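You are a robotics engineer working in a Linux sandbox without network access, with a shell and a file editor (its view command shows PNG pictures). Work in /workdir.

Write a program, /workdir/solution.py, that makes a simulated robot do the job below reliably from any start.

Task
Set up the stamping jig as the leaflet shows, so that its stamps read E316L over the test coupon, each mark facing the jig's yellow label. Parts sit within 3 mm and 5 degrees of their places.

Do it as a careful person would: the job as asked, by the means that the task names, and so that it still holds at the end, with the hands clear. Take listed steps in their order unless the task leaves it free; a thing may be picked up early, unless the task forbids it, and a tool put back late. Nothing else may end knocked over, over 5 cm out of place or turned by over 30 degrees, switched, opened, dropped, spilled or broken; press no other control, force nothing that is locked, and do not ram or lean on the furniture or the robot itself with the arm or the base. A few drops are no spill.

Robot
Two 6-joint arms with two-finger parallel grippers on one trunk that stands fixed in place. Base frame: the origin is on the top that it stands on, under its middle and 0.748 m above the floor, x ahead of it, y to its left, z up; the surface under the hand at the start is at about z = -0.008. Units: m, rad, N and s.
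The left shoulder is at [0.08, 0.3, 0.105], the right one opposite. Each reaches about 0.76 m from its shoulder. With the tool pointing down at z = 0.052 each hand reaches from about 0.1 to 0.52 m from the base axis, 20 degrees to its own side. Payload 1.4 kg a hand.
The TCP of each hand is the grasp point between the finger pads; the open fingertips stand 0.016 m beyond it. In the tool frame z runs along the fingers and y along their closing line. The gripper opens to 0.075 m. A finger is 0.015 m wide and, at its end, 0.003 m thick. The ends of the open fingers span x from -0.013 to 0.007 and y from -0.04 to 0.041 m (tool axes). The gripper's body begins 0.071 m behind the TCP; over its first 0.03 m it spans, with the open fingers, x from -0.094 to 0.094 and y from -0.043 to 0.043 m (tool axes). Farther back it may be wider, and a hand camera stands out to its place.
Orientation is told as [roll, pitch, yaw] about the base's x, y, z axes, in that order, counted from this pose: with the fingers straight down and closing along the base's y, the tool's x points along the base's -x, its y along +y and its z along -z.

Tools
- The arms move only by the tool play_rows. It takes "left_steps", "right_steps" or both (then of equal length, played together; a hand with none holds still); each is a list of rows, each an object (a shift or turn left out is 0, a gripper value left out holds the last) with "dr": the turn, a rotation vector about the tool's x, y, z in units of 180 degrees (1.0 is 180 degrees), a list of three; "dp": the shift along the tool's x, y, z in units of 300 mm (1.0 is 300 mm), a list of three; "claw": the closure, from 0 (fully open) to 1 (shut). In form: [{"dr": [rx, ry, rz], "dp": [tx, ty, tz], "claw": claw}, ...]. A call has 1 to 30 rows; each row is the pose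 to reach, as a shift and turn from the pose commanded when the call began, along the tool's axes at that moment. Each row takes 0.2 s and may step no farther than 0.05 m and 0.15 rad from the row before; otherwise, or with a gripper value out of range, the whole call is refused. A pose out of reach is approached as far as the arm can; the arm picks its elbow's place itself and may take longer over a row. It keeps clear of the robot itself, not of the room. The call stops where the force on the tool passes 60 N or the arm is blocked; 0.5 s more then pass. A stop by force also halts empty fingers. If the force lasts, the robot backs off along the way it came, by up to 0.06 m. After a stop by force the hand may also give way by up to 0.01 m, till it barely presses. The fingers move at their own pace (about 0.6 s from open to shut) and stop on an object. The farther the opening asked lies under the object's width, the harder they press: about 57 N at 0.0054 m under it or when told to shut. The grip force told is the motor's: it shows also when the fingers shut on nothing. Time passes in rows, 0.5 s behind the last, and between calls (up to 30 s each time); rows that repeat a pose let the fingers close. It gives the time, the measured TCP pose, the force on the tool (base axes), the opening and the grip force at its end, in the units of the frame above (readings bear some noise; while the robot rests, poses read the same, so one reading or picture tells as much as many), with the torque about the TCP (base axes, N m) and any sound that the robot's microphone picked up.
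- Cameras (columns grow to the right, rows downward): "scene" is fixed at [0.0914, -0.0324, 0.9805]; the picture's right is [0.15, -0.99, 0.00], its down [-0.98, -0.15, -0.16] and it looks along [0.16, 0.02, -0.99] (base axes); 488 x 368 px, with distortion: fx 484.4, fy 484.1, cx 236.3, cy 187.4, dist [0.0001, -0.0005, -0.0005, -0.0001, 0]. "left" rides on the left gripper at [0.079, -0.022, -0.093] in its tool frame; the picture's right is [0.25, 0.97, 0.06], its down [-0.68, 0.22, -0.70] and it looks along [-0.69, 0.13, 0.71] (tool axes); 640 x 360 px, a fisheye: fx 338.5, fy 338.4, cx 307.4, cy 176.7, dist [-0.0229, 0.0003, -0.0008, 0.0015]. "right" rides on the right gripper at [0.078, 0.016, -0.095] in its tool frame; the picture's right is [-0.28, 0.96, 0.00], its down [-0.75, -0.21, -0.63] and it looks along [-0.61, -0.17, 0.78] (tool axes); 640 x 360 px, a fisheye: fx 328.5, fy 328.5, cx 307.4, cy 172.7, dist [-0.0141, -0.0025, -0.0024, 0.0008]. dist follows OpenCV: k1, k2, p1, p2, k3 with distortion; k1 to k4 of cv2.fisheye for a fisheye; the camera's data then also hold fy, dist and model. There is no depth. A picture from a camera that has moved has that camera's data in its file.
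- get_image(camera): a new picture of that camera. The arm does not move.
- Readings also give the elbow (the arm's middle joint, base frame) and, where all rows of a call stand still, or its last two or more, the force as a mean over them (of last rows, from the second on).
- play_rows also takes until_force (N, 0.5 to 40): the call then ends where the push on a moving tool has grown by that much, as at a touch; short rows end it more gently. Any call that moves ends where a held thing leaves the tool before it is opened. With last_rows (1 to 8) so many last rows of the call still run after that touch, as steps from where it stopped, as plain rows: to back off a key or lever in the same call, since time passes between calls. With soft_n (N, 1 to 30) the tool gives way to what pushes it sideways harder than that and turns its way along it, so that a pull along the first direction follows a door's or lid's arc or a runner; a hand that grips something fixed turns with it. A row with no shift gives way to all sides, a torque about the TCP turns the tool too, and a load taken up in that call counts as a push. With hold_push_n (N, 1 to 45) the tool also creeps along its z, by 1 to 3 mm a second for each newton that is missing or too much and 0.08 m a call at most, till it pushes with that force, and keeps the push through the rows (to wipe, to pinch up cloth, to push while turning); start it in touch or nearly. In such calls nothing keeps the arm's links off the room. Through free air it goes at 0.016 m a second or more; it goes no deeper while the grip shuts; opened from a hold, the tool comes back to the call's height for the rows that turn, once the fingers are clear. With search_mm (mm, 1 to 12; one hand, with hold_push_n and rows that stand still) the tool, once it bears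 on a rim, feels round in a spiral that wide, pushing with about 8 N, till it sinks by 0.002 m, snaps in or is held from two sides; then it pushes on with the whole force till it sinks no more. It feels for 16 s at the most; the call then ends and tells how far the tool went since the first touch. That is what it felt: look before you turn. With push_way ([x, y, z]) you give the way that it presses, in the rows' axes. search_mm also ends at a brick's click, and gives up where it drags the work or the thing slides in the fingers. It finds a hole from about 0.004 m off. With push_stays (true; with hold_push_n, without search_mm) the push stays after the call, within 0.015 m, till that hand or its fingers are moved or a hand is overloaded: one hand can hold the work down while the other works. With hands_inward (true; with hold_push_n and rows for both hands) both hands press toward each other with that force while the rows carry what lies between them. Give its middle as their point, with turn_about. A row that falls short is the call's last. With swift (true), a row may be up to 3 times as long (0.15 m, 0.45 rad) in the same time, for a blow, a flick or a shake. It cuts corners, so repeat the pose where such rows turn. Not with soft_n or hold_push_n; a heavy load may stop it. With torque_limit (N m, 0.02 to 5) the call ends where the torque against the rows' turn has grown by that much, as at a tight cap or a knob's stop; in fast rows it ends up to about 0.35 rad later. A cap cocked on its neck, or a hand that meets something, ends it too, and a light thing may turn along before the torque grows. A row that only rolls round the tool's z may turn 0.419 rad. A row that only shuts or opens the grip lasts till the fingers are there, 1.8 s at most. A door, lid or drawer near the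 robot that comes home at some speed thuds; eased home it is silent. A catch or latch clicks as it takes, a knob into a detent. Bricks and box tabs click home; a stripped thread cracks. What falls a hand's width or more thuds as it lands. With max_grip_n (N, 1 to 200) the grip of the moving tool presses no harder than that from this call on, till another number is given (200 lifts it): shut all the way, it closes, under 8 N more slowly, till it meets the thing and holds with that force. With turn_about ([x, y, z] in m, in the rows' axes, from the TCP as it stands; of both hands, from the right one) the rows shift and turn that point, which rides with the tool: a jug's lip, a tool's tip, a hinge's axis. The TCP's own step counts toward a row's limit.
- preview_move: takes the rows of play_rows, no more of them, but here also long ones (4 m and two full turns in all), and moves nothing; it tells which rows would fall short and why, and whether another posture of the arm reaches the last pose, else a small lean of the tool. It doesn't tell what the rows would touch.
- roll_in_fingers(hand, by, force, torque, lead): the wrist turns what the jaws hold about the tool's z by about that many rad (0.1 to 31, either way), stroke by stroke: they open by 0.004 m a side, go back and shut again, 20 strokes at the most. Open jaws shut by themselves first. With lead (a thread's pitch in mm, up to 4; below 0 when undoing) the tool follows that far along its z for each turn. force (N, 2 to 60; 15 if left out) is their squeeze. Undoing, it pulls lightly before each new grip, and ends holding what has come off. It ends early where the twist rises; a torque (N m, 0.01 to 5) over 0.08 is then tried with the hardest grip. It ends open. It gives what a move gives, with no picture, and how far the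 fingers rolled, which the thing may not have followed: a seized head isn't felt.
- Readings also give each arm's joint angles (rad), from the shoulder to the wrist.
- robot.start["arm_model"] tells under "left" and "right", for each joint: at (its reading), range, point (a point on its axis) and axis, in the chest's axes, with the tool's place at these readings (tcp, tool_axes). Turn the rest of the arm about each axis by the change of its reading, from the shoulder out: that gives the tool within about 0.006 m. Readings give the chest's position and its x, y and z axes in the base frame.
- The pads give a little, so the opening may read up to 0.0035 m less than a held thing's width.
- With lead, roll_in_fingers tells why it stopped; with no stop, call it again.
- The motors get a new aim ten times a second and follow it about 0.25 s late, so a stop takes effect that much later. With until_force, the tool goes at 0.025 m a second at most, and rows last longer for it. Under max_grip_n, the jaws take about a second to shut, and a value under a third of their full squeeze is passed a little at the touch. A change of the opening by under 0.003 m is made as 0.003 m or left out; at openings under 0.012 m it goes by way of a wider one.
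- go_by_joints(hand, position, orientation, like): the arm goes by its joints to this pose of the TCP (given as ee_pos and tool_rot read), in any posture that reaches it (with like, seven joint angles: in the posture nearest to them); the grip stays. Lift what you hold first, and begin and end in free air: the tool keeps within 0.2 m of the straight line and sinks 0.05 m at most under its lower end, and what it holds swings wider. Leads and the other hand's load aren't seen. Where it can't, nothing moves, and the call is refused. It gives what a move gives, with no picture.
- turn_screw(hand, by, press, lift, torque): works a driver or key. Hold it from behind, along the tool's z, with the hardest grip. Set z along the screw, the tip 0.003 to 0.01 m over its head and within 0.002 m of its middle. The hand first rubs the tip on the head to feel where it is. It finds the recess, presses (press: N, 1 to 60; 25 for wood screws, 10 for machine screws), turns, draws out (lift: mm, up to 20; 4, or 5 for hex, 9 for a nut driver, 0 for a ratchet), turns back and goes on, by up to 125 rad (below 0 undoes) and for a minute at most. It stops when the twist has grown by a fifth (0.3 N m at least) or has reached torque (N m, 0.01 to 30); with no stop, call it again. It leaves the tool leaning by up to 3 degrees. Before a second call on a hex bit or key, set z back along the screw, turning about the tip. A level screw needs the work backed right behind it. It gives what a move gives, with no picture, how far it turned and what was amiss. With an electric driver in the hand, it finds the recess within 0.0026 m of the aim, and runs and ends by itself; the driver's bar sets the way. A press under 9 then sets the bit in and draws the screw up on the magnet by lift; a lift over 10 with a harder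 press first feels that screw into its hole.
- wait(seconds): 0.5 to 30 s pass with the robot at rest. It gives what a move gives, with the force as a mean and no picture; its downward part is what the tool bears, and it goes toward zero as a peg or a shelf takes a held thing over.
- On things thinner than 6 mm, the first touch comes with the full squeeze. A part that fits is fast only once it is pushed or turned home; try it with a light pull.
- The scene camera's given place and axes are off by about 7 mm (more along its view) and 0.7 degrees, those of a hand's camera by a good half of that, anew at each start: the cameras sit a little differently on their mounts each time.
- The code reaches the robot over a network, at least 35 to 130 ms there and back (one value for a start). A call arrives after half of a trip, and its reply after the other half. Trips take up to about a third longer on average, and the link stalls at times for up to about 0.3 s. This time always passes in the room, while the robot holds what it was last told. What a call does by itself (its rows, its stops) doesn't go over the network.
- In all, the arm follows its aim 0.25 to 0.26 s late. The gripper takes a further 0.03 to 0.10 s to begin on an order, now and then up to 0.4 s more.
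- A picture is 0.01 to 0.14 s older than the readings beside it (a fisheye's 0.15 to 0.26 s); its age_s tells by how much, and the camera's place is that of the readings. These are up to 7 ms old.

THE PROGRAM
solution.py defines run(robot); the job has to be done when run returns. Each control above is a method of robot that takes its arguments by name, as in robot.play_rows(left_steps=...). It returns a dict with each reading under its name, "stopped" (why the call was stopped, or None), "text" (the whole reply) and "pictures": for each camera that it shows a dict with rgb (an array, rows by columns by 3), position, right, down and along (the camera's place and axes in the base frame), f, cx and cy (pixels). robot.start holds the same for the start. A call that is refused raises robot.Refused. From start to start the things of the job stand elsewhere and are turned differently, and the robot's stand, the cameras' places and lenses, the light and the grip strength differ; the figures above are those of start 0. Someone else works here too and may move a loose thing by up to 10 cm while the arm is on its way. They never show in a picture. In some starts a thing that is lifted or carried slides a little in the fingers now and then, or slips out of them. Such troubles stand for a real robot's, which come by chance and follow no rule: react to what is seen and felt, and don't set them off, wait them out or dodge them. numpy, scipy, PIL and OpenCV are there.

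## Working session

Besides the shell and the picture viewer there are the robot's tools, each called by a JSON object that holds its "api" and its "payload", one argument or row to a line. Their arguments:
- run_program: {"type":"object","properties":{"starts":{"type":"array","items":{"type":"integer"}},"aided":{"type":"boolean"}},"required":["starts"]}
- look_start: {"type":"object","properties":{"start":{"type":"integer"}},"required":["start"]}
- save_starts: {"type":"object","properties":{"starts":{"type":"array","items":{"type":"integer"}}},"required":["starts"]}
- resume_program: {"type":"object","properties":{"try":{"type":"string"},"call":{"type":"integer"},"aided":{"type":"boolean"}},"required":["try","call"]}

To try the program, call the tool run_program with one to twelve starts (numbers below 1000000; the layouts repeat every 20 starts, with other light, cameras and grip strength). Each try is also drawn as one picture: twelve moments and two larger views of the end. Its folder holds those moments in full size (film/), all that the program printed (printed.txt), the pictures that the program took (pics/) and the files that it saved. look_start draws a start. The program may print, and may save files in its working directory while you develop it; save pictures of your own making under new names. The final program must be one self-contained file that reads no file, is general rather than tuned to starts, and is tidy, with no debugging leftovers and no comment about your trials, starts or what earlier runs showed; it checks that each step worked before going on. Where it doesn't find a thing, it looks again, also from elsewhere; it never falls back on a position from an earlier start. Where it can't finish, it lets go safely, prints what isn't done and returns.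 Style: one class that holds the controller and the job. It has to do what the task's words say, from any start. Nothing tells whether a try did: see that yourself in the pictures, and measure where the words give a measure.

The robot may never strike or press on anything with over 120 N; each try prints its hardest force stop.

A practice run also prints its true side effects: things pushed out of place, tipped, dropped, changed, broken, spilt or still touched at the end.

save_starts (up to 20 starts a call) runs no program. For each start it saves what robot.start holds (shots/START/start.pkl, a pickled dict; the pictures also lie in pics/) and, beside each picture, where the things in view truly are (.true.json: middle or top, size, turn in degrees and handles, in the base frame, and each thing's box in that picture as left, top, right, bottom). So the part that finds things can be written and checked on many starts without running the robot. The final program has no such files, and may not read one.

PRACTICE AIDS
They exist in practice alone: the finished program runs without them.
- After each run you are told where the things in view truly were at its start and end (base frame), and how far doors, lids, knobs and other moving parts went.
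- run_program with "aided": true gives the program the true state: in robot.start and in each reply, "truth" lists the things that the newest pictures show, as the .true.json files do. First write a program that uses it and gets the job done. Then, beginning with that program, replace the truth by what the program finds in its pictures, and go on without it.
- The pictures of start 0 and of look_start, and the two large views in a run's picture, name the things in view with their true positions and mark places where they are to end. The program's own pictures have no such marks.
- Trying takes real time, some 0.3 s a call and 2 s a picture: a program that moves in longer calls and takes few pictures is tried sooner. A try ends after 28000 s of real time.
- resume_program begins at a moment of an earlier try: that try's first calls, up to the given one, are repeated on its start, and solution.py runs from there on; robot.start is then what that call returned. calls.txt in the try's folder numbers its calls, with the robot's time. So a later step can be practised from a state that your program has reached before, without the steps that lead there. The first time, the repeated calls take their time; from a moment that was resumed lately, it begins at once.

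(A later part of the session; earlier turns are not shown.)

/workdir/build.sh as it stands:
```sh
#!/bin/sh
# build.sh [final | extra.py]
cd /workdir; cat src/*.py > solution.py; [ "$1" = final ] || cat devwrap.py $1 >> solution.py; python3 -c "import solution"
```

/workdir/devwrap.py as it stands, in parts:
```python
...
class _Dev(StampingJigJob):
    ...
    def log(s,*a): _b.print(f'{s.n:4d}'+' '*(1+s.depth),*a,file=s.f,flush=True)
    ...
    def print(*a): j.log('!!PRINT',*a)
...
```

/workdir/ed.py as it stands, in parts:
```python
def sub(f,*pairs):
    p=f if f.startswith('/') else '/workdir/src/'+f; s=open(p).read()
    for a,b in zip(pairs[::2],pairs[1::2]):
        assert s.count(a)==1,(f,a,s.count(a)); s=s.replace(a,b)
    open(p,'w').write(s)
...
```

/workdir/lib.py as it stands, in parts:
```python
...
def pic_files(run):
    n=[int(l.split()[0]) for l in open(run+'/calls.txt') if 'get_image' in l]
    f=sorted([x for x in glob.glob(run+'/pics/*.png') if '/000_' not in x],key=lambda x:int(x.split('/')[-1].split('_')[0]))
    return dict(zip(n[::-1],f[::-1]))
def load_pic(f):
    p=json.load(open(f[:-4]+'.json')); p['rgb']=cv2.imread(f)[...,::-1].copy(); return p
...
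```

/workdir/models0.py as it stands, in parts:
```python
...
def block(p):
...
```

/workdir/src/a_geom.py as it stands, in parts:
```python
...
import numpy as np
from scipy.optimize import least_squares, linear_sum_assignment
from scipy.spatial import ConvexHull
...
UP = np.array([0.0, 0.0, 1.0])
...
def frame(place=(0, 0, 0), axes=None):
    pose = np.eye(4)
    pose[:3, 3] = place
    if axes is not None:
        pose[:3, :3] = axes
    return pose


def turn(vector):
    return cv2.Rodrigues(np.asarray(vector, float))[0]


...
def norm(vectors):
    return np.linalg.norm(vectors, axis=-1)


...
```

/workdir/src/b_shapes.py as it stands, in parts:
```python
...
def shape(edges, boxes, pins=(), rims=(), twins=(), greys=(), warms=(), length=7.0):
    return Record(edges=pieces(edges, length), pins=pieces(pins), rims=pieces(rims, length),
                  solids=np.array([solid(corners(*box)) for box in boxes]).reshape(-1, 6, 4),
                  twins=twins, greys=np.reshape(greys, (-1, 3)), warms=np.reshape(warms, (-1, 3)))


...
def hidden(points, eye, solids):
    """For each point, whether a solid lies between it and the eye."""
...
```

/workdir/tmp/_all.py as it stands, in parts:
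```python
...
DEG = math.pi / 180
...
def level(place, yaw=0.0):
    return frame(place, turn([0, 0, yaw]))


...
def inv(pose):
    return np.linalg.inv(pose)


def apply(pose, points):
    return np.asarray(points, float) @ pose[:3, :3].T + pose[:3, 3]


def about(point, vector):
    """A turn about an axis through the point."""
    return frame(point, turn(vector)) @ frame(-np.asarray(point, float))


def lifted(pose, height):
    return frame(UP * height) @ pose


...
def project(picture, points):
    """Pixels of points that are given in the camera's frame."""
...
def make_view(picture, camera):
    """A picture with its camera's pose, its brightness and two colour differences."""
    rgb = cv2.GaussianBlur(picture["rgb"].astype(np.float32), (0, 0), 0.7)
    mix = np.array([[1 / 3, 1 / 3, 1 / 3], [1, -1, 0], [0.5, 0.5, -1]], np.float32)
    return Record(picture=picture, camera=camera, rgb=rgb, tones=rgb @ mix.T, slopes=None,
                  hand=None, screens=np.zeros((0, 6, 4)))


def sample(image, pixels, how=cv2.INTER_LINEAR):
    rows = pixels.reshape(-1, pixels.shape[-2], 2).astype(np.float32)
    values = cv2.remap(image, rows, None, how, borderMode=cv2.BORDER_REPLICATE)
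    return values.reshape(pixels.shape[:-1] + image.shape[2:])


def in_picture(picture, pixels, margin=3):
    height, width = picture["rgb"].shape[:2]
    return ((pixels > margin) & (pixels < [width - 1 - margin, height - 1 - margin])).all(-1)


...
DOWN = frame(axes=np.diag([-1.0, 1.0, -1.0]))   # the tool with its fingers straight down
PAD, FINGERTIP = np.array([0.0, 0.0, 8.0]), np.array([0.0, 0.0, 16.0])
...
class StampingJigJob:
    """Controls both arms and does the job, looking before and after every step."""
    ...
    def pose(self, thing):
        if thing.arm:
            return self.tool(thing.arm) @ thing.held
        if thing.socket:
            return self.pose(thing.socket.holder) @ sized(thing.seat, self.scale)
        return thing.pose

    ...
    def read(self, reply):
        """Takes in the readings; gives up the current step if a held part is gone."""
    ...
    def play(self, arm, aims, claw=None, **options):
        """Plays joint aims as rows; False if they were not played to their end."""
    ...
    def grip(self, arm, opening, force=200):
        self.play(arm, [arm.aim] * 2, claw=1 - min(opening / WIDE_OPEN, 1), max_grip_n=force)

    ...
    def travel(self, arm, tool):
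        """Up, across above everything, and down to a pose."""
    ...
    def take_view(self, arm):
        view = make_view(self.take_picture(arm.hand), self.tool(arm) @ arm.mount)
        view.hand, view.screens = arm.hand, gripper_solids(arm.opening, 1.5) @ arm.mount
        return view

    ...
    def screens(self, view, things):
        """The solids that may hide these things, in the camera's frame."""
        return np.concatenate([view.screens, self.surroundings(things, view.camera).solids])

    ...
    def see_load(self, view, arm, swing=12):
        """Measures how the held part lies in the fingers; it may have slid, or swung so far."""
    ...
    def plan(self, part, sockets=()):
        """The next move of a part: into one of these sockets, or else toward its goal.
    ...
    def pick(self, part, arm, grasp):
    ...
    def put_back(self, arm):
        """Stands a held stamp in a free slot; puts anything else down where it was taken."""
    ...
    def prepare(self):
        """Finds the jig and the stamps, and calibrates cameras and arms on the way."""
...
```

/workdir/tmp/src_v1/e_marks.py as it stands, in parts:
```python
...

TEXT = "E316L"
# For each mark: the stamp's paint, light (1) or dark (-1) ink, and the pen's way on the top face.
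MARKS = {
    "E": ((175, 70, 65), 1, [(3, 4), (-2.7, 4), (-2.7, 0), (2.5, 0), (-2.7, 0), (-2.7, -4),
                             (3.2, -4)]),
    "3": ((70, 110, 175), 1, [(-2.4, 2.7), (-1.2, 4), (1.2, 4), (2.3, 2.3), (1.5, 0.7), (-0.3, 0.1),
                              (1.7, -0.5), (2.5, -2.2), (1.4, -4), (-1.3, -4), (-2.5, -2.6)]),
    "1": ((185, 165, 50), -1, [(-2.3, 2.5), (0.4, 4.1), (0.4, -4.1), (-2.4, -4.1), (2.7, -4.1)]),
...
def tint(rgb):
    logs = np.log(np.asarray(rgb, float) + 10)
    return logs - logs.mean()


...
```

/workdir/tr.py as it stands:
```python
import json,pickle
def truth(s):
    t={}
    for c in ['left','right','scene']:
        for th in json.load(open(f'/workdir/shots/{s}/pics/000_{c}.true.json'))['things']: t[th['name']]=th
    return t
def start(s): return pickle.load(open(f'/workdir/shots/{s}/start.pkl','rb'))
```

```bash
cd /workdir && for s in 0 2 5 12; do echo == $s; grep -E "relax|lean|tilt room|DROPPED|VIEW|!!|calib" runs/012_start$s/log.txt | grep -v calib | cut -c1-170; done; cat lib.py; cat ov.py
```

```text
== 0
  54  tilt room 0.6897950449057508
  59  relax 8 8.6 11.4
  61  lean 57.217016197191775 [-0.3  0.3 68.9]
  62  relax 4 6.6 11.4
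  64  lean 57.194496825845945 [-0.3  0.3 69. ]
  65  relax 2 6.0 11.4
  67  lean 57.140978591939046 [-0.4  0.4 69.1]
  68  relax 1 5.6 11.4
  70  lean 57.186695746549645 [-0.4  0.4 69.2]
  75  DROPPED stamp 3 [278.9 -37.  135. ]
  78  VIEW stamp 3
  80  VIEW stamp 3
  82  VIEW stamp 3
  97  !!SOUND heard: thud
  97  DROPPED stamp E [ 340.5 -108.2  135.5]
 100  VIEW stamp E
 102  VIEW stamp E
 104  VIEW stamp E
 119  !!SOUND heard: thud
 119  DROPPED stamp L [264.2   6.  136.4]
 122  VIEW stamp L
 124  VIEW stamp L
 126  VIEW stamp L
 142  !!SOUND heard: thud
 142  DROPPED stamp 6 [ 286.3 -131.3  135. ]
 145  VIEW stamp 6
 147  VIEW stamp 6
 149  VIEW stamp 6
 165  DROPPED stamp 1 [278.9 -25.8 135.5]
 168  VIEW stamp 1
 170  VIEW stamp 1
 172  VIEW stamp 1
== 2
  54  tilt room 0.6417334834165795
  58  relax 8 8.6 11.799999999999999
  60  lean 52.31465285370188 [-0.1  0.9 69.9]
  61  relax 4 5.9 11.799999999999999
  63  lean 52.29032051527144 [-0.   0.9 69.9]
  64  relax 2 5.5 11.799999999999999
  66  lean 52.41555401382469 [-0.  1. 70.]
  67  relax 1 5.4 11.799999999999999
  69  lean 52.38903692681165 [-0.  1. 70.]
  73  DROPPED stamp 3 [247.9 -68.6 139.1]
  76  VIEW stamp 3
  78  VIEW stamp 3
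  80  VIEW stamp 3
  96  !!SOUND heard: thud
  96  DROPPED stamp 6 [326.4 -40.8 140.7]
  99  VIEW stamp 6
 101  VIEW stamp 6
 103  VIEW stamp 6
 119  !!SOUND heard: thud
 119  DROPPED stamp E [ 281.6 -129.6  141.2]
 122  VIEW stamp E
 124  VIEW stamp E
 126  VIEW stamp E
 141  !!SOUND heard: thud
 141  DROPPED stamp 1 [281.6 -48.1 140.1]
 144  VIEW stamp 1
 146  VIEW stamp 1
 148  VIEW stamp 1
 164  !!SOUND heard: thud
 164  DROPPED stamp L [297.2 -49.2 139.9]
 167  VIEW stamp L
 169  VIEW stamp L
 171  VIEW stamp L
== 5
  54  tilt room 0.49890880375755264
  59  relax 8 11.7 12.6
  61  lean 52.536435391479614 [-0.2 -1.6 75.3]
  62  relax 4 7.0 12.7
  64  lean 52.47258725218633 [-0.1 -1.4 75.5]
  65  relax 2 5.4 12.7
  67  lean 52.4158307769816 [-0.1 -1.2 75.7]
  68  relax 1 4.7 12.7
  70  lean 52.36315189090506 [-0.1 -1.1 75.9]
  74  !!SOUND heard: thud, thud
  74  DROPPED stamp L [217.4  85.2 146.6]
  77  VIEW stamp L
  79  VIEW stamp L
  81  VIEW stamp L
  97  !!SOUND heard: thud
  97  DROPPED stamp 3 [226.3  82.9 145.2]
 100  VIEW stamp 3
 102  VIEW stamp 3
 104  VIEW stamp 3
 120  DROPPED stamp E [ 288.5 -120.3  145.9]
 123  VIEW stamp E
 125  VIEW stamp E
 127  VIEW stamp E
 142  !!SOUND heard: thud, thud
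 142  DROPPED stamp 1 [183.8   7.3 146.2]
 145  VIEW stamp 1
 147  VIEW stamp 1
 149  VIEW stamp 1
 163  !!SOUND heard: thud
 163  DROPPED stamp 6 [269.8 -36.9 145.3]
 166  VIEW stamp 6
 168  VIEW stamp 6
 170  VIEW stamp 6
== 12
  55  tilt room 0.7252988786986196
  60  relax 8 9.9 12.0
  62  lean 52.08031330747416 [-0.1  1.6 73.3]
  63  relax 4 7.7 12.0
  65  lean 51.99778201683204 [-0.2  1.7 73.4]
  66  relax 2 6.1 12.0
  68  lean 51.94757142516783 [-0.2  1.8 73.5]
  69  relax 1 4.4 12.0
  71  lean 51.91741117919212 [-0.2  1.8 73.6]
  75  !!SOUND heard: thud
  75  DROPPED stamp 6 [285.6 -58.2 134.6]
  78  VIEW stamp 6
  80  VIEW stamp 6
  82  VIEW stamp 6
  98  DROPPED stamp 1 [281.6  21.3 136.3]
 101  VIEW stamp 1
 103  VIEW stamp 1
 105  VIEW stamp 1
 119  !!SOUND heard: thud
 119  DROPPED stamp E [291.4 -23.9 133.5]
 122  VIEW stamp E
 124  VIEW stamp E
 126  VIEW stamp E
 141  !!SOUND heard: thud
 141  DROPPED stamp L [ 332.  -115.3  134.1]
 144  VIEW stamp L
 146  VIEW stamp L
 148  VIEW stamp L
 164  !!SOUND heard: thud
 164  DROPPED stamp 3 [284.7  -5.9 134.1]
 167  VIEW stamp 3
 169  VIEW stamp 3
 171  VIEW stamp 3
import glob,pickle,time,sys
_src=''.join(open(f).read() for f in sorted(glob.glob('/workdir/src/*.py')))
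open('/workdir/tmp/_all.py','w').write(_src)
exec(compile(_src,'/workdir/tmp/_all.py','exec'))
from tr import truth, start as load_start
np.set_printoptions(suppress=True,linewidth=200,precision=2)
def tp(t): c=np.array(t['centre'])*1000; return level([c[0],c[1],t['foot_top_z'][0]*1000],t['yaw']*DEG)
import json
def pic_files(run):
    n=[int(l.split()[0]) for l in open(run+'/calls.txt') if 'get_image' in l]
    f=sorted([x for x in glob.glob(run+'/pics/*.png') if '/000_' not in x],key=lambda x:int(x.split('/')[-1].split('_')[0]))
    return dict(zip(n[::-1],f[::-1]))
def load_pic(f):
    p=json.load(open(f[:-4]+'.json')); p['rgb']=cv2.imread(f)[...,::-1].copy(); return p
def form(n): return {'jig':JIG,'stamp block':BLOCK,'test coupon':COUPON,'guide bar':BAR}.get(n,STAMP)
"""ov.py run cols zoom id[:name[:raw]] ... : overlays of logged fits, cropped around the named thing"""
from lib import *
run,cols,zoom=sys.argv[1],int(sys.argv[2]),float(sys.argv[3])
run=glob.glob(f'runs/{run}')[0]; F=pickle.load(open(run+'/fits.pkl','rb'))
def form(n): return {'jig':JIG,'stamp block':BLOCK,'test coupon':COUPON,'guide bar':BAR}.get(n,STAMP)
ims=[]; W=1560//cols; H=min(int(360*zoom),440)
for a in sys.argv[4:]:
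    i,name,raw=(a.split(':')+['',''])[:3]; f=pic_files(run)[int(i)]; im=cv2.imread(f)
    import json; pic=json.load(open(f[:-4]+'.json')); im=cv2.resize(im,None,fx=zoom,fy=zoom,interpolation=cv2.INTER_CUBIC); c=np.array(im.shape[1::-1])/2
    best={}
    for e in F:
        if int(e[0].split('_')[0])==int(i) and (e[1] not in best or e[5]>best[e[1]][5]): best[e[1]]=e
    for n,e in best.items():
        if name and name not in n: continue
        sh=joined([placed(form(m),P,e[3]) for m,P in e[2]]); pic['rgb']=np.zeros((360,640)); v=Record(picture=pic)
        m,px,sp=visible_edges(v,sh,e[4],e[7])[:3]
        if name and len(px): c=(px.min(0)+px.max(0))/2*zoom
        for p,s in zip(px,sp):
            if not raw: cv2.line(im,*[tuple(int(x) for x in ((p+k*s+.5)*zoom-.5)*16) for k in(-.2,.2)],(0,255,0) if 'stamp ' not in n or 'block' in n else (255,255,0),1,cv2.LINE_AA,4)
    im=cv2.getRectSubPix(im,(W,H),tuple(map(float,c.round())))[::-1,::-1].copy(); cv2.putText(im,a,(3,14),0,.5,(0,0,255)); ims.append(im)
while len(ims)%cols: ims.append(ims[0]*0)
cv2.imwrite('tmp/a.png',np.vstack([np.hstack(ims[i:i+cols]) for i in range(0,len(ims),cols)]))
```

View /workdir/runs/012_start0/film.png

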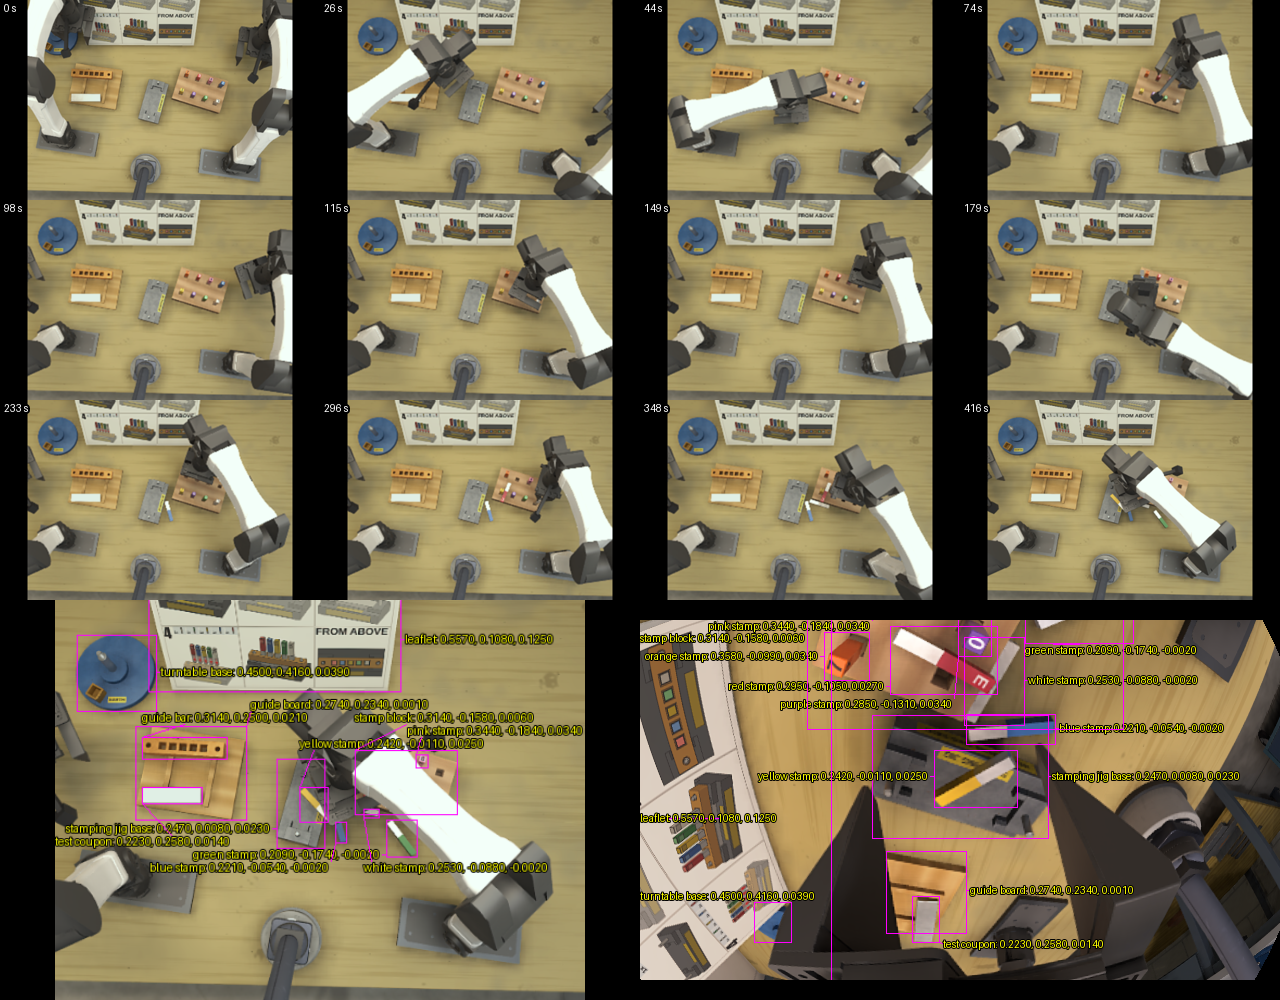

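```bash
cd /workdir && cat > x_piv.py <<'EOF'
MAXCALLS=300
def _main(j):
    j.prepare()
    for st,(force,depth) in zip([s for s in j.stamps if s.goal],[(3,9),(2,9),(1,9),(2,1),(1,1)]):
      try:
        slot=st.socket
        m=j.plan(st,[st.socket]); arm=m.arm
        g=StampingJigJob.grip
        j.grip=lambda a,o,f=200: g(j,a,o,force if o==0 else 200)
        j.pick(st,arm,lifted(m.grasp,9-depth)); del j.grip
        j.log('relax',force,depth,j.last[arm.hand+'_grasp_force'],arm.opening)
        T=level(np.r_[(j.jig.pose[:2,3]+j.block.pose[:2,3])/2,j.table+215],0)@DOWN@about(PAD,(0,-1.0,0))
        j.travel(arm,T); j.play(arm,[arm.aim]*5)
        j.see_load(j.take_view(arm),arm,swing=60); j.log('lean',math.acos(j.pose(st)[2,2])/DEG,apply(inv(st.held),PAD),j.last[arm.hand+'_grasp_force'])
        j.travel(arm,T@about(PAD,(0,1.0,0))); j.grip(arm,0); j.see_load(j.take_view(arm),arm,swing=60); j.log('lean back',math.acos(j.pose(st)[2,2])/DEG)
        j.put_back(arm)
      except RuntimeError as e: j.log('!!',e); j.__dict__.pop('grip',None)
EOF
./build.sh x_piv.py; python3 - <<'EOF'
import pickle
S=pickle.load(open('/workdir/runs/012_start0/states.pkl','rb'))
print(S[172]['truth']['st_red'] if 'st_red' in S[172]['truth'] else list(S[172]['truth'].items())[3])
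import pickle; s=pickle.load(open('/workdir/shots/0/start.pkl','rb')); print(s['arm_model']['right']['range'])
EOF
```

```text
('green stamp', {'name': 'green stamp', 'centre': [0.209, -0.174, -0.002], 'size': [0.012, 0.012, 0.077], 'yaw': 9.0, 'tilt': 90, 'foot_top_z': [-0.008, 0.003]})
[[-2.58309, 3.01942], [-1.53589, 2.05949], [0.0, 0.0], [0.03491, 3.05433], [-1.53589, 1.53589], [0.03491, 3.10669], [-2.05949, 2.05949]]
```

{"api": "run_program", "payload": {
  "starts": [2,5],
  "aided": true
}}

```text
start 2: the program ran to its end; ended at 625 s after 254 calls; force stops 0; side effects: none; picture: runs/013_start2/film.png
truly, at the start (base frame, m): stamping jig base middle [0.258, 0.056, 0.026], turned 97.0 degrees; test coupon middle [0.28, 0.265, 0.019], turned 90.0 degrees; guide bar middle [0.358, 0.247, 0.024], turned 94.0 degrees; green stamp middle [0.35, -0.128, 0.038], turned 84.0 degrees; white stamp middle [0.286, -0.078, 0.038], turned 84.0 degrees; blue stamp middle [0.342, -0.216, 0.038], turned 84.0 degrees; yellow stamp middle [0.278, -0.165, 0.038], turned 81.0 degrees; red stamp middle [0.273, -0.209, 0.038], turned 178.0 degrees; guide board middle [0.306, 0.264, 0.004], turned -96.0 degrees; pink stamp middle [0.346, -0.172, 0.038], turned -96.0 degrees; stamp block middle [0.314, -0.147, 0.009], turned -96.0 degrees; turntable base middle [0.502, 0.444, 0.038], turned -132.0 degrees; purple stamp middle [0.282, -0.121, 0.038], turned -96.0 degrees; orange stamp middle [0.354, -0.084, 0.038], turned -96.0 degrees; leaflet middle [0.556, 0.012, 0.127], turned -103.0 degrees; blanket middle [0.328, 0.668, 0.016], its own corners [[0.246, 0.664, -0.002], [0.351, 0.603, -0.005], [0.416, 0.576, -0.005], [0.381, 0.758, -0.005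]], 18% lying open
truly, at the end (base frame, m): stamping jig base middle [0.258, 0.056, 0.026], turned 97.0 degrees; test coupon middle [0.28, 0.265, 0.019], turned 90.0 degrees; guide bar middle [0.358, 0.247, 0.024], turned 94.0 degrees; green stamp middle [0.35, -0.128, 0.038], turned -5.0 degrees; white stamp middle [0.286, -0.078, 0.038], turned 84.0 degrees; blue stamp middle [0.341, -0.216, 0.038], turned 84.0 degrees; yellow stamp middle [0.278, -0.165, 0.038], turned -5.0 degrees; red stamp middle [0.273, -0.209, 0.038], turned 175.0 degrees; purple stamp middle [0.282, -0.121, 0.038], turned -96.0 degrees; orange stamp middle [0.354, -0.084, 0.038], turned -96.0 degrees; stamp block middle [0.314, -0.147, 0.009], turned -96.0 degrees; pink stamp middle [0.346, -0.172, 0.038], turned -96.0 degrees; guide board middle [0.306, 0.264, 0.004], turned -96.0 degrees; leaflet middle [0.556, 0.012, 0.127], turned -103.0 degrees; blanket middle [0.328, 0.668, 0.016], its own corners [[0.246, 0.664, -0.002], [0.351, 0.603, -0.005], [0.416, 0.576, -0.005], [0.381, 0.758, -0.005]], 18% lying open; turntable base middle [0.502, 0.444, 0.038], turned -132.0 degrees

start 5: the program ran to its end; ended at 630 s after 251 calls; force stops 0; side effects: none; picture: runs/013_start5/film.png
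truly, at the start (base frame, m): stamping jig base middle [0.203, 0.07, 0.034], turned 9.0 degrees; test coupon middle [0.19, 0.285, 0.025], turned 106.0 degrees; guide bar middle [0.291, 0.279, 0.026], turned -52.0 degrees; green stamp middle [0.263, -0.09, 0.046], turned 99.0 degrees; white stamp middle [0.36, -0.22, 0.046], turned 99.0 degrees; blue stamp middle [0.344, -0.125, 0.046], turned 99.0 degrees; yellow stamp middle [0.278, -0.185, 0.046], turned 99.0 degrees; red stamp middle [0.286, -0.232, 0.046], turned 99.0 degrees; pink stamp middle [0.352, -0.173, 0.046], turned -81.0 degrees; stamp block middle [0.311, -0.155, 0.016], turned -81.0 degrees; turntable base middle [0.381, 0.457, 0.045], turned -100.0 degrees; guide board middle [0.231, 0.283, 0.009], turned -92.0 degrees; purple stamp middle [0.271, -0.138, 0.046], turned -81.0 degrees; orange stamp middle [0.336, -0.078, 0.046], turned -81.0 degrees; leaflet middle [0.557, 0.089, 0.132], turned -85.0 degrees; blanket middle [0.2, 0.663, 0.021], its own corners [[0.119, 0.646, 0.003], [0.233, 0.602, 0.0], [0.301, 0.587, 0.001], [0.238, 0.76, 0.0]], 18% lying open
truly, at the end (base frame, m): stamping jig base middle [0.203, 0.07, 0.034], turned 9.0 degrees; test coupon middle [0.19, 0.285, 0.025], turned 106.0 degrees; guide bar middle [0.291, 0.279, 0.026], turned -52.0 degrees; green stamp middle [0.262, -0.091, 0.046], turned 100.0 degrees; white stamp middle [0.359, -0.22, 0.046], turned 99.0 degrees; blue stamp middle [0.344, -0.126, 0.046], turned 99.0 degrees; yellow stamp middle [0.278, -0.185, 0.046], turned 99.0 degrees; red stamp middle [0.286, -0.232, 0.046], turned 99.0 degrees; purple stamp middle [0.271, -0.138, 0.046], turned -81.0 degrees; orange stamp middle [0.336, -0.078, 0.046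], turned -81.0 degrees; stamp block middle [0.311, -0.155, 0.016], turned -81.0 degrees; pink stamp middle [0.352, -0.173, 0.046], turned -81.0 degrees; guide board middle [0.231, 0.283, 0.009], turned -92.0 degrees; turntable base middle [0.381, 0.457, 0.045], turned -100.0 degrees; blanket middle [0.2, 0.663, 0.021], its own corners [[0.119, 0.646, 0.003], [0.233, 0.602, 0.0], [0.301, 0.587, 0.001], [0.238, 0.76, 0.0]], 18% lying open; leaflet middle [0.557, 0.089, 0.132], turned -85.0 degrees
```

```bash
cd /workdir; for s in 2 5; do echo == $s; grep -E "relax|lean|!!" runs/013_start$s/log.txt | cut -c1-170; done
```

```text
== 2
  55  relax 3 9 3.3 11.799999999999999
  59  lean 51.90701989716258 [ 0.1 -0.3 69.8] 3.6
  63  lean back 10.47893546455308
 104  relax 2 9 5.4 11.799999999999999
 109  lean 51.71057298172003 [-0.1 -0.1 70.7] 5.5
 113  lean back 10.564060407949517
 148  relax 1 9 3.8 11.799999999999999
 152  lean 56.91229650281048 [-0.   0.3 70.5] 4.0
 156  lean back 14.231209031175197
 184  relax 2 1 5.6 11.799999999999999
 189  lean 51.29437800720732 [-0.2  0.  78.5] 5.8
 193  lean back 10.505541594449852
 229  relax 1 1 4.7 11.799999999999999
 233  lean 52.621261546631814 [-0.1 -0.5 74.3] 4.0
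 237  lean back 11.154519091449059
== 5
  54  relax 3 9 4.2 12.8
  59  lean 52.25755592433352 [-0.3 -1.8 74.6] 3.5
  63  lean back 11.828678513727594
  96  relax 2 9 3.8 12.7
 100  lean 61.38478815799777 [ 0.3 -0.1 76.6] 4.3
 104  lean back 19.070172266422333
 138  relax 1 9 5.0 12.8
 142  lean 46.581294147439856 [ 0.3  1.  77.6] 4.1
 146  lean back 10.166319087974717
 187  relax 2 1 5.6 12.7
 191  lean 51.6629610804665 [ 0.1 -0.5 85.2] 5.2
 195  lean back 12.273633088270241
 227  relax 1 1 4.5 12.7
 231  lean 47.83964477123935 [ 0.2  0.7 87. ] 4.7
 235  lean back 10.852364711686237
```

```bash
cd /workdir && cat > t9.py <<'EOF'
from lib import *
COL={'E':'red','3':'blue','1':'yellow','6':'green','L':'white'}
def cases(pat='runs/012_*'):
    for run in sorted(glob.glob(pat)):
        S=pickle.load(open(run+'/states.pkl','rb')); P=pic_files(run); C={}
        for l in open(run+'/log.txt'):
            w=l.split()
            if len(w)>1 and w[1]=='VIEW': C.setdefault(w[3],[]).append(int(w[0]))
        for k,ns in C.items(): yield run,k,ns,[S[n] for n in ns],[P[n] for n in ns]
if __name__=='__main__':
    rows={}
    for run,k,ns,S,P in cases():
        for s,f in zip(S,P):
            p=load_pic(f); t=S[-1]['truth'][COL[k]+' stamp']; c=np.array(t['centre'])*1000
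            px=project(p,apply(inv(s['camera']),c))
            rows.setdefault(k,[]).append(cv2.resize(cv2.getRectSubPix(p['rgb'][...,::-1].copy(),(170,170),tuple(map(float,px))),(130,130),interpolation=cv2.INTER_AREA))
        print(run,k,t['tilt'],t['foot_top_z'])
    cv2.imwrite('tmp/a.png',np.vstack([np.hstack(r) for r in rows.values()]))
EOF
python3 t9.py
```

```text
runs/012_start0 3 90 [-0.008, 0.003]
runs/012_start0 E 90 [0.021, 0.032]
runs/012_start0 L 90 [-0.008, 0.003]
runs/012_start0 6 90 [-0.008, 0.003]
runs/012_start0 1 90 [0.019, 0.03]
runs/012_start12 6 90 [-0.007, 0.005]
runs/012_start12 1 90 [-0.007, 0.005]
runs/012_start12 E 137 [-0.007, 0.061]
runs/012_start12 L 90 [-0.007, 0.005]
runs/012_start12 3 90 [-0.007, 0.005]
runs/012_start2 3 90 [-0.005, 0.006]
runs/012_start2 6 90 [0.024, 0.036]
runs/012_start2 E 90 [-0.005, 0.006]
runs/012_start2 1 90 [-0.005, 0.006]
runs/012_start2 L 90 [-0.005, 0.006]
runs/012_start5 L 90 [0.0, 0.012]
runs/012_start5 3 90 [0.0, 0.012]
runs/012_start5 E 90 [0.0, 0.012]
runs/012_start5 1 90 [0.0, 0.012]
runs/012_start5 6 90 [0.0, 0.012]
```

View /workdir/tmp/a.png

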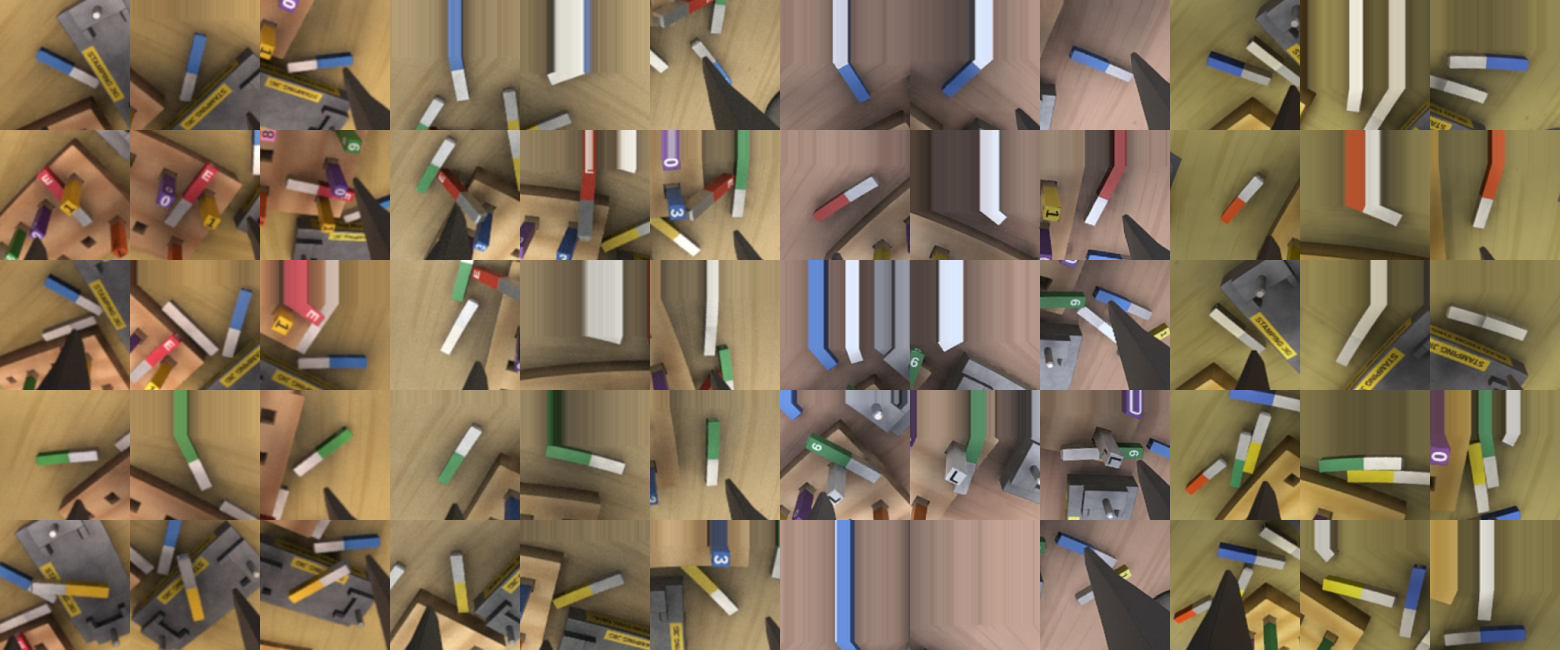

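```bash
cd /workdir && cat ed.py && cp -r src tmp/src_v2 && python3 - <<'EOF'
from ed import *
sub('src/a_geom.py','from scipy.optimize','from scipy import ndimage\nfrom scipy.optimize')
sub('src/e_marks.py','return logs - logs.mean()','return logs - logs.mean(-1, keepdims=True)',
'TEXT = "E316L"\n','TEXT = "E316L"\nSTEEL = (205, 208, 215)\n')
s=open('src/e_marks.py').read().rstrip('\n')+'''


def likeness(view, paints):
    """For each paint, how clearly each pixel stands out from its surroundings in that colour."""
    around = cv2.medianBlur(view.rgb.astype(np.uint8), 71) + 10.0
    odd = np.tanh(norm(np.log((view.rgb + 10) / around)) / 0.5)
    off_colour = norm(tint(view.rgb)[:, :, None] - tint(paints))
    return (odd[..., None] / (1 + (off_colour / 0.3) ** 2)).astype(np.float32)


def spot_stamp(views, screens, paint, place, scale):
    """Poses of a fallen stamp near a place on the table: a painted head on a steel shank."""
    points = np.moveaxis(np.mgrid[-140:141:4, -140:141:4, 2:130:4], 0, -1) + place
    votes = np.ones(points.shape[:3] + (2,))
    for view, solids in zip(views, screens):
        alike = likeness(view, [STEEL, paint])
        for layer, seen in zip(votes, apply(inv(view.camera), points)):
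            pixels = project(view.picture, seen)
            known = in_picture(view.picture, pixels)
            known[known] = ~hidden(seen[known], np.zeros(3), solids)
            layer *= np.where(known[..., None], sample(alike, pixels), 0.2) ** (1 / len(views))
    steel, painted = votes[..., 0], votes[..., 1]
    thick = ndimage.gaussian_filter(painted, 1)
    cells = np.argwhere(thick > np.quantile(thick, 0.995))
    poses = np.array([level((0, 0, 0), yaw) @ frame(axes=turn([0, lean, 0]))
                      for lean in np.arange(0, 181, 10) * DEG
                      for yaw in np.linspace(0, 2 * math.pi, 2 + int(48 * math.sin(lean)))[1:]])

    def along(values, heights):
        offsets = poses[:, :3, 2] * np.reshape(heights, (-1, 1, 1, 1)) * scale / 4
        return ndimage.map_coordinates(values, (cells[:, None] + offsets).T, order=1).T.mean(0)

    scores = np.sqrt(along(painted, (-18, -9, 0, 9, 18)) * along(steel, (-54, -45, -35, -26)))
    found = []
    while scores.size and len(found) < 3:
        i, j = np.unravel_index(scores.argmax(), scores.shape)
        pose = frame(points[tuple(cells[i])]) @ poses[j] @ frame(UP * -58 * scale)
        found.append(Record(score=scores[i, j], pose=pose))
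        scores[norm(cells - cells[i]) < 6] = 0
    return found

'''
open('src/e_marks.py','w').write(s+'\n')
EOF
cat tplan.py | head -40; cat > t10.py <<'EOF'
from t9 import *
def job_for(S,P,k):
    class R: start=load_start(0); Refused=Exception
    j=StampingJigJob(R); s=S[-1]; j.table,j.scale=s['table'],s['scale']
    socks={x.name:x for x in j.slots+j.holes+[j.coupon.goal,j.bar.goal]}
    for t,(n,f,p,so,seat,mark) in zip(j.things,s['things']):
        t.name,t.found,t.pose,t.socket,t.seat,t.mark=n,f,p,socks.get(so),seat,mark
    views=[]
    for s,f in zip(S,P): v=make_view(load_pic(f),s['camera']); v.hand,v.screens=s['hand'],s['screens']; views.append(v)
    return j,views,next(t for t in j.stamps if t.name=='stamp '+k)
if __name__=='__main__':
  for run,k,ns,S,P in cases():
    j,views,st=job_for(S,P,k); t=S[-1]['truth'][COL[k]+' stamp']; c=np.array(t['centre'])*1000
    t0=time.process_time(); place=np.r_[st.pose[:2,3],j.table]; sc=[j.screens(v,[st]) for v in views]
    G=spot_stamp(views,sc,MARKS[k][0],place,j.scale)
    neg=[(o.name[-1],round(float(spot_stamp(views,sc,MARKS[o.name[-1]][0],place,j.scale)[0].score),2)) for o in j.stamps if o.socket and o.name[-1] in TEXT]
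    print(run[-7:],k,int(norm((c-place)[:2])),' | '.join(f"{g.score:.2f} {(apply(g.pose,UP*40*j.scale)-c).round()} {math.acos(g.pose[2,2])/DEG:.0f}" for g in G[:2]),neg,round((time.process_time()-t0)/(1+len(neg)),1))
EOF
python3 t10.py
```

```text
def sub(f,*pairs):
    p=f if f.startswith('/') else '/workdir/src/'+f; s=open(p).read()
    for a,b in zip(pairs[::2],pairs[1::2]):
        assert s.count(a)==1,(f,a,s.count(a)); s=s.replace(a,b)
    open(p,'w').write(s)
def method(f,name,new):
    """replace a def (any indent) by new text"""
    import re
    p='/workdir/src/'+f; s=open(p).read()
    m=re.search(r'^( *)def '+name+r'\(',s,re.M); ind=m.group(1)
    e=re.compile(r'\n\n+(?= {0,%d}\S)|\n+\Z'%len(ind)).search(s,m.end())
    open(p,'w').write(s[:m.start()]+new.strip('\n')+s[e.start():])
from lib import *
COL=dict(zip('red blue yellow green white orange pink purple'.split(),range(8)))
def setup(s):
    st=load_start(s); T=truth(s); st.setdefault('stopped',None); j=StampingJigJob(Record(start=st))
    for a in j.arms: a.mount=inv(read_tool(a,a.angles))@told_camera(a.lens)
    j.scale=T['test coupon']['size'][0]/.110
    for th,n in((j.jig,'stamping jig base'),(j.block,'stamp block'),(j.coupon,'test coupon'),(j.bar,'guide bar')): th.pose=tp(T[n]); th.found=True
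    j.table=j.jig.pose[2,3]; rng=np.random.default_rng(s)
    for stp,m in zip(j.stamps,rng.permutation(8)): stp.evidence[m,rng.integers(4)]=1
    j.identify_stamps(); return j
if __name__=='__main__':
  for s in map(int,sys.argv[1:]):
    try: j=setup(s)
    except KeyError as e: print(s,'no truth',e); continue
    out=[]; t=time.time()
    for parts in ([j.coupon],[j.bar],[x for x in j.stamps if x.goal]):
        for _ in range(14):
            w=[p for p in parts if not j.is_in_place(p)]
            if not w: break
            p=min(w,key=j.turn_in_row); m=j.plan(p)
            if not m: out.append('FAIL '+p.name); break
            side=(level((0,0,0),m.quarter*QUARTER)@m.grasp)[0,0]; hid=''
            if m.socket.holder is j.bar:
                i=int(m.socket.name[-1])+int(np.sign(side)); hid='*' if abs(side)>.5 and any(x.socket and x.socket.name==f'hole {i}' for x in j.stamps) else ''
            out.append(f"{p.name[-1]}{m.arm.hand[0]}{'' if m.socket is p.goal else '>'+m.socket.name[0]+m.socket.name[-1]}:{m.cost:.0f}{hid}")
            p.socket,p.seat=m.socket,m.socket.seat; p.evidence=np.roll(p.evidence,m.quarter,1)
    print(s,*out,round(time.time()-t))Traceback (most recent call last):
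  File "<stdin>", line 2, in <module>
  File "/workdir/ed.py", line 2, in sub
    p=f if f.startswith('/') else '/workdir/src/'+f; s=open(p).read()
                                                       ~~~~^^^
FileNotFoundError: [Errno 2] No such file or directory: '/workdir/src/src/a_geom.py'
Traceback (most recent call last):
  File "/workdir/t10.py", line 15, in <module>
    G=spot_stamp(views,sc,MARKS[k][0],place,j.scale)
      ^^^^^^^^^^
NameError: name 'spot_stamp' is not defined
```

```bash
cd /workdir && python3 - <<'EOF'
from ed import *
sub('a_geom.py','from scipy.optimize','from scipy import ndimage\nfrom scipy.optimize')
sub('e_marks.py','return logs - logs.mean()','return logs - logs.mean(-1, keepdims=True)',
'TEXT = "E316L"\n','TEXT = "E316L"\nSTEEL = (205, 208, 215)\n')
s=open('src/e_marks.py').read().rstrip('\n')+'''


def likeness(view, paints):
    """For each paint, how clearly each pixel stands out from its surroundings in that colour."""
    around = cv2.medianBlur(view.rgb.astype(np.uint8), 71) + 10.0
    odd = np.tanh(norm(np.log((view.rgb + 10) / around)) / 0.5)
    off_colour = norm(tint(view.rgb)[:, :, None] - tint(paints))
    return (odd[..., None] / (1 + (off_colour / 0.3) ** 2)).astype(np.float32)


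def spot_stamp(views, screens, paint, place, scale):
    """Poses of a fallen stamp near a place on the table: a painted head on a steel shank."""
    points = np.moveaxis(np.mgrid[-140:141:4, -140:141:4, 2:130:4], 0, -1) + place
    votes = np.ones(points.shape[:3] + (2,))
    for view, solids in zip(views, screens):
        alike = likeness(view, [STEEL, paint])
        for layer, seen in zip(votes, apply(inv(view.camera), points)):
            pixels = project(view.picture, seen)
            known = in_picture(view.picture, pixels)
            known[known] = ~hidden(seen[known], np.zeros(3), solids)
            layer *= np.where(known[..., None], sample(alike, pixels), 0.2) ** (1 / len(views))
    steel, painted = votes[..., 0], votes[..., 1]
    thick = ndimage.gaussian_filter(painted, 1)
    cells = np.argwhere(thick > np.quantile(thick, 0.995))
    poses = np.array([level((0, 0, 0), yaw) @ frame(axes=turn([0, lean, 0]))
                      for lean in np.arange(0, 181, 10) * DEG
                      for yaw in np.linspace(0, 2 * math.pi, 2 + int(48 * math.sin(lean)))[1:]])

    def along(values, heights):
        offsets = poses[:, :3, 2] * np.reshape(heights, (-1, 1, 1, 1)) * scale / 4
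        return ndimage.map_coordinates(values, (cells[:, None] + offsets).T, order=1).T.mean(0)

    scores = np.sqrt(along(painted, (-18, -9, 0, 9, 18)) * along(steel, (-54, -45, -35, -26)))
    found = []
    while scores.size and len(found) < 3:
        i, j = np.unravel_index(scores.argmax(), scores.shape)
        pose = frame(points[tuple(cells[i])]) @ poses[j] @ frame(UP * -58 * scale)
        found.append(Record(score=scores[i, j], pose=pose))
        scores[norm(cells - cells[i]) < 6] = 0
    return found

'''
open('src/e_marks.py','w').write(s+'\n')
EOF
python3 t10.py
```

```text
_start0 3 60 0.85 [ 6. -0. -0.] 100 | 0.41 [30.  9. -3.] 90 [('E', 0.41), ('L', 0.6), ('6', 0.37), ('1', 0.56)] 1.7
_start0 E 45 0.56 [ 6. -2. -0.] 90 | 0.48 [  5. -12.  11.] 60 [('L', 0.7), ('6', 0.43), ('1', 0.42)] 1.7
_start0 L 94 0.68 [4. 1. 1.] 90 | 0.68 [ 3. -1.  1.] 90 [('6', 0.42), ('1', 0.51)] 1.6
_start0 6 88 0.69 [ 3. -2.  1.] 90 | 0.44 [43. 97. 26.] 140 [('1', 0.48)] 1.5
_start0 1 39 0.77 [ 6. -0.  2.] 90 | 0.53 [ 16. -27.  -8.] 70 [] 1.5
start12 6 72 0.74 [2. 2. 0.] 90 | 0.54 [ 0.  4. 15.] 60 [('1', 0.42), ('E', 0.34), ('L', 0.59), ('3', 0.48)] 1.5
start12 1 42 0.72 [3. 5. 4.] 90 | 0.53 [-2.  1. 16.] 50 [('E', 0.37), ('L', 0.55), ('3', 0.35)] 1.4
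start12 E 72 0.52 [ 1.  5. -4.] 150 | 0.39 [-13.   0.  -8.] 50 [('L', 0.61), ('3', 0.41)] 1.5
start12 L 97 0.67 [218. 128.  62.] 70 | 0.66 [218. 149.  54.] 110 [('3', 0.33)] 1.3
start12 3 102 0.40 [ 7.  1. 11.] 60 | 0.38 [ 9. -7. -1.] 100 [] 1.2
_start2 3 61 0.57 [ 1. -3. 10.] 110 | 0.41 [24. -3.  3.] 100 [('6', 0.41), ('E', 0.34), ('1', 0.32), ('L', 0.66)] 1.5
_start2 6 48 0.54 [ 4. -1.  2.] 90 | 0.52 [174.  32.   1.] 20 [('E', 0.38), ('1', 0.34), ('L', 0.88)] 1.5
_start2 E 68 0.46 [ 4. -3.  3.] 100 | 0.38 [-1. 17. 45.] 30 [('1', 0.34), ('L', 0.74)] 1.3
_start2 1 137 0.37 [153.  53.  24.] 90 | 0.24 [21. -9. 18.] 70 [('L', 0.67)] 1.3
_start2 L 95 0.66 [62. -4. 45.] 160 | 0.66 [234.   5.  58.] 180 [] 1.3
_start5 L 91 0.82 [10.  1.  4.] 80 | 0.81 [13.  3.  7.] 100 [('3', 0.27), ('E', 0.28), ('1', 0.58), ('6', 0.52)] 1.7
_start5 3 140 0.48 [10.  2.  3.] 90 | 0.31 [167. 215. 119.] 90 [('E', 0.29), ('1', 0.55), ('6', 0.52)] 1.7
_start5 E 116 0.48 [13. -0.  3.] 100 | 0.34 [ 9. 14.  9.] 70 [('1', 0.45), ('6', 0.43)] 1.6
_start5 1 109 0.58 [ 43. 140.  27.] 90 | 0.54 [-27. 132.  35.] 100 [('6', 0.53)] 1.5
_start5 6 111 0.74 [ 9. -0.  3.] 90 | 0.64 [ 6.  2. 18.] 60 [] 1.4
```

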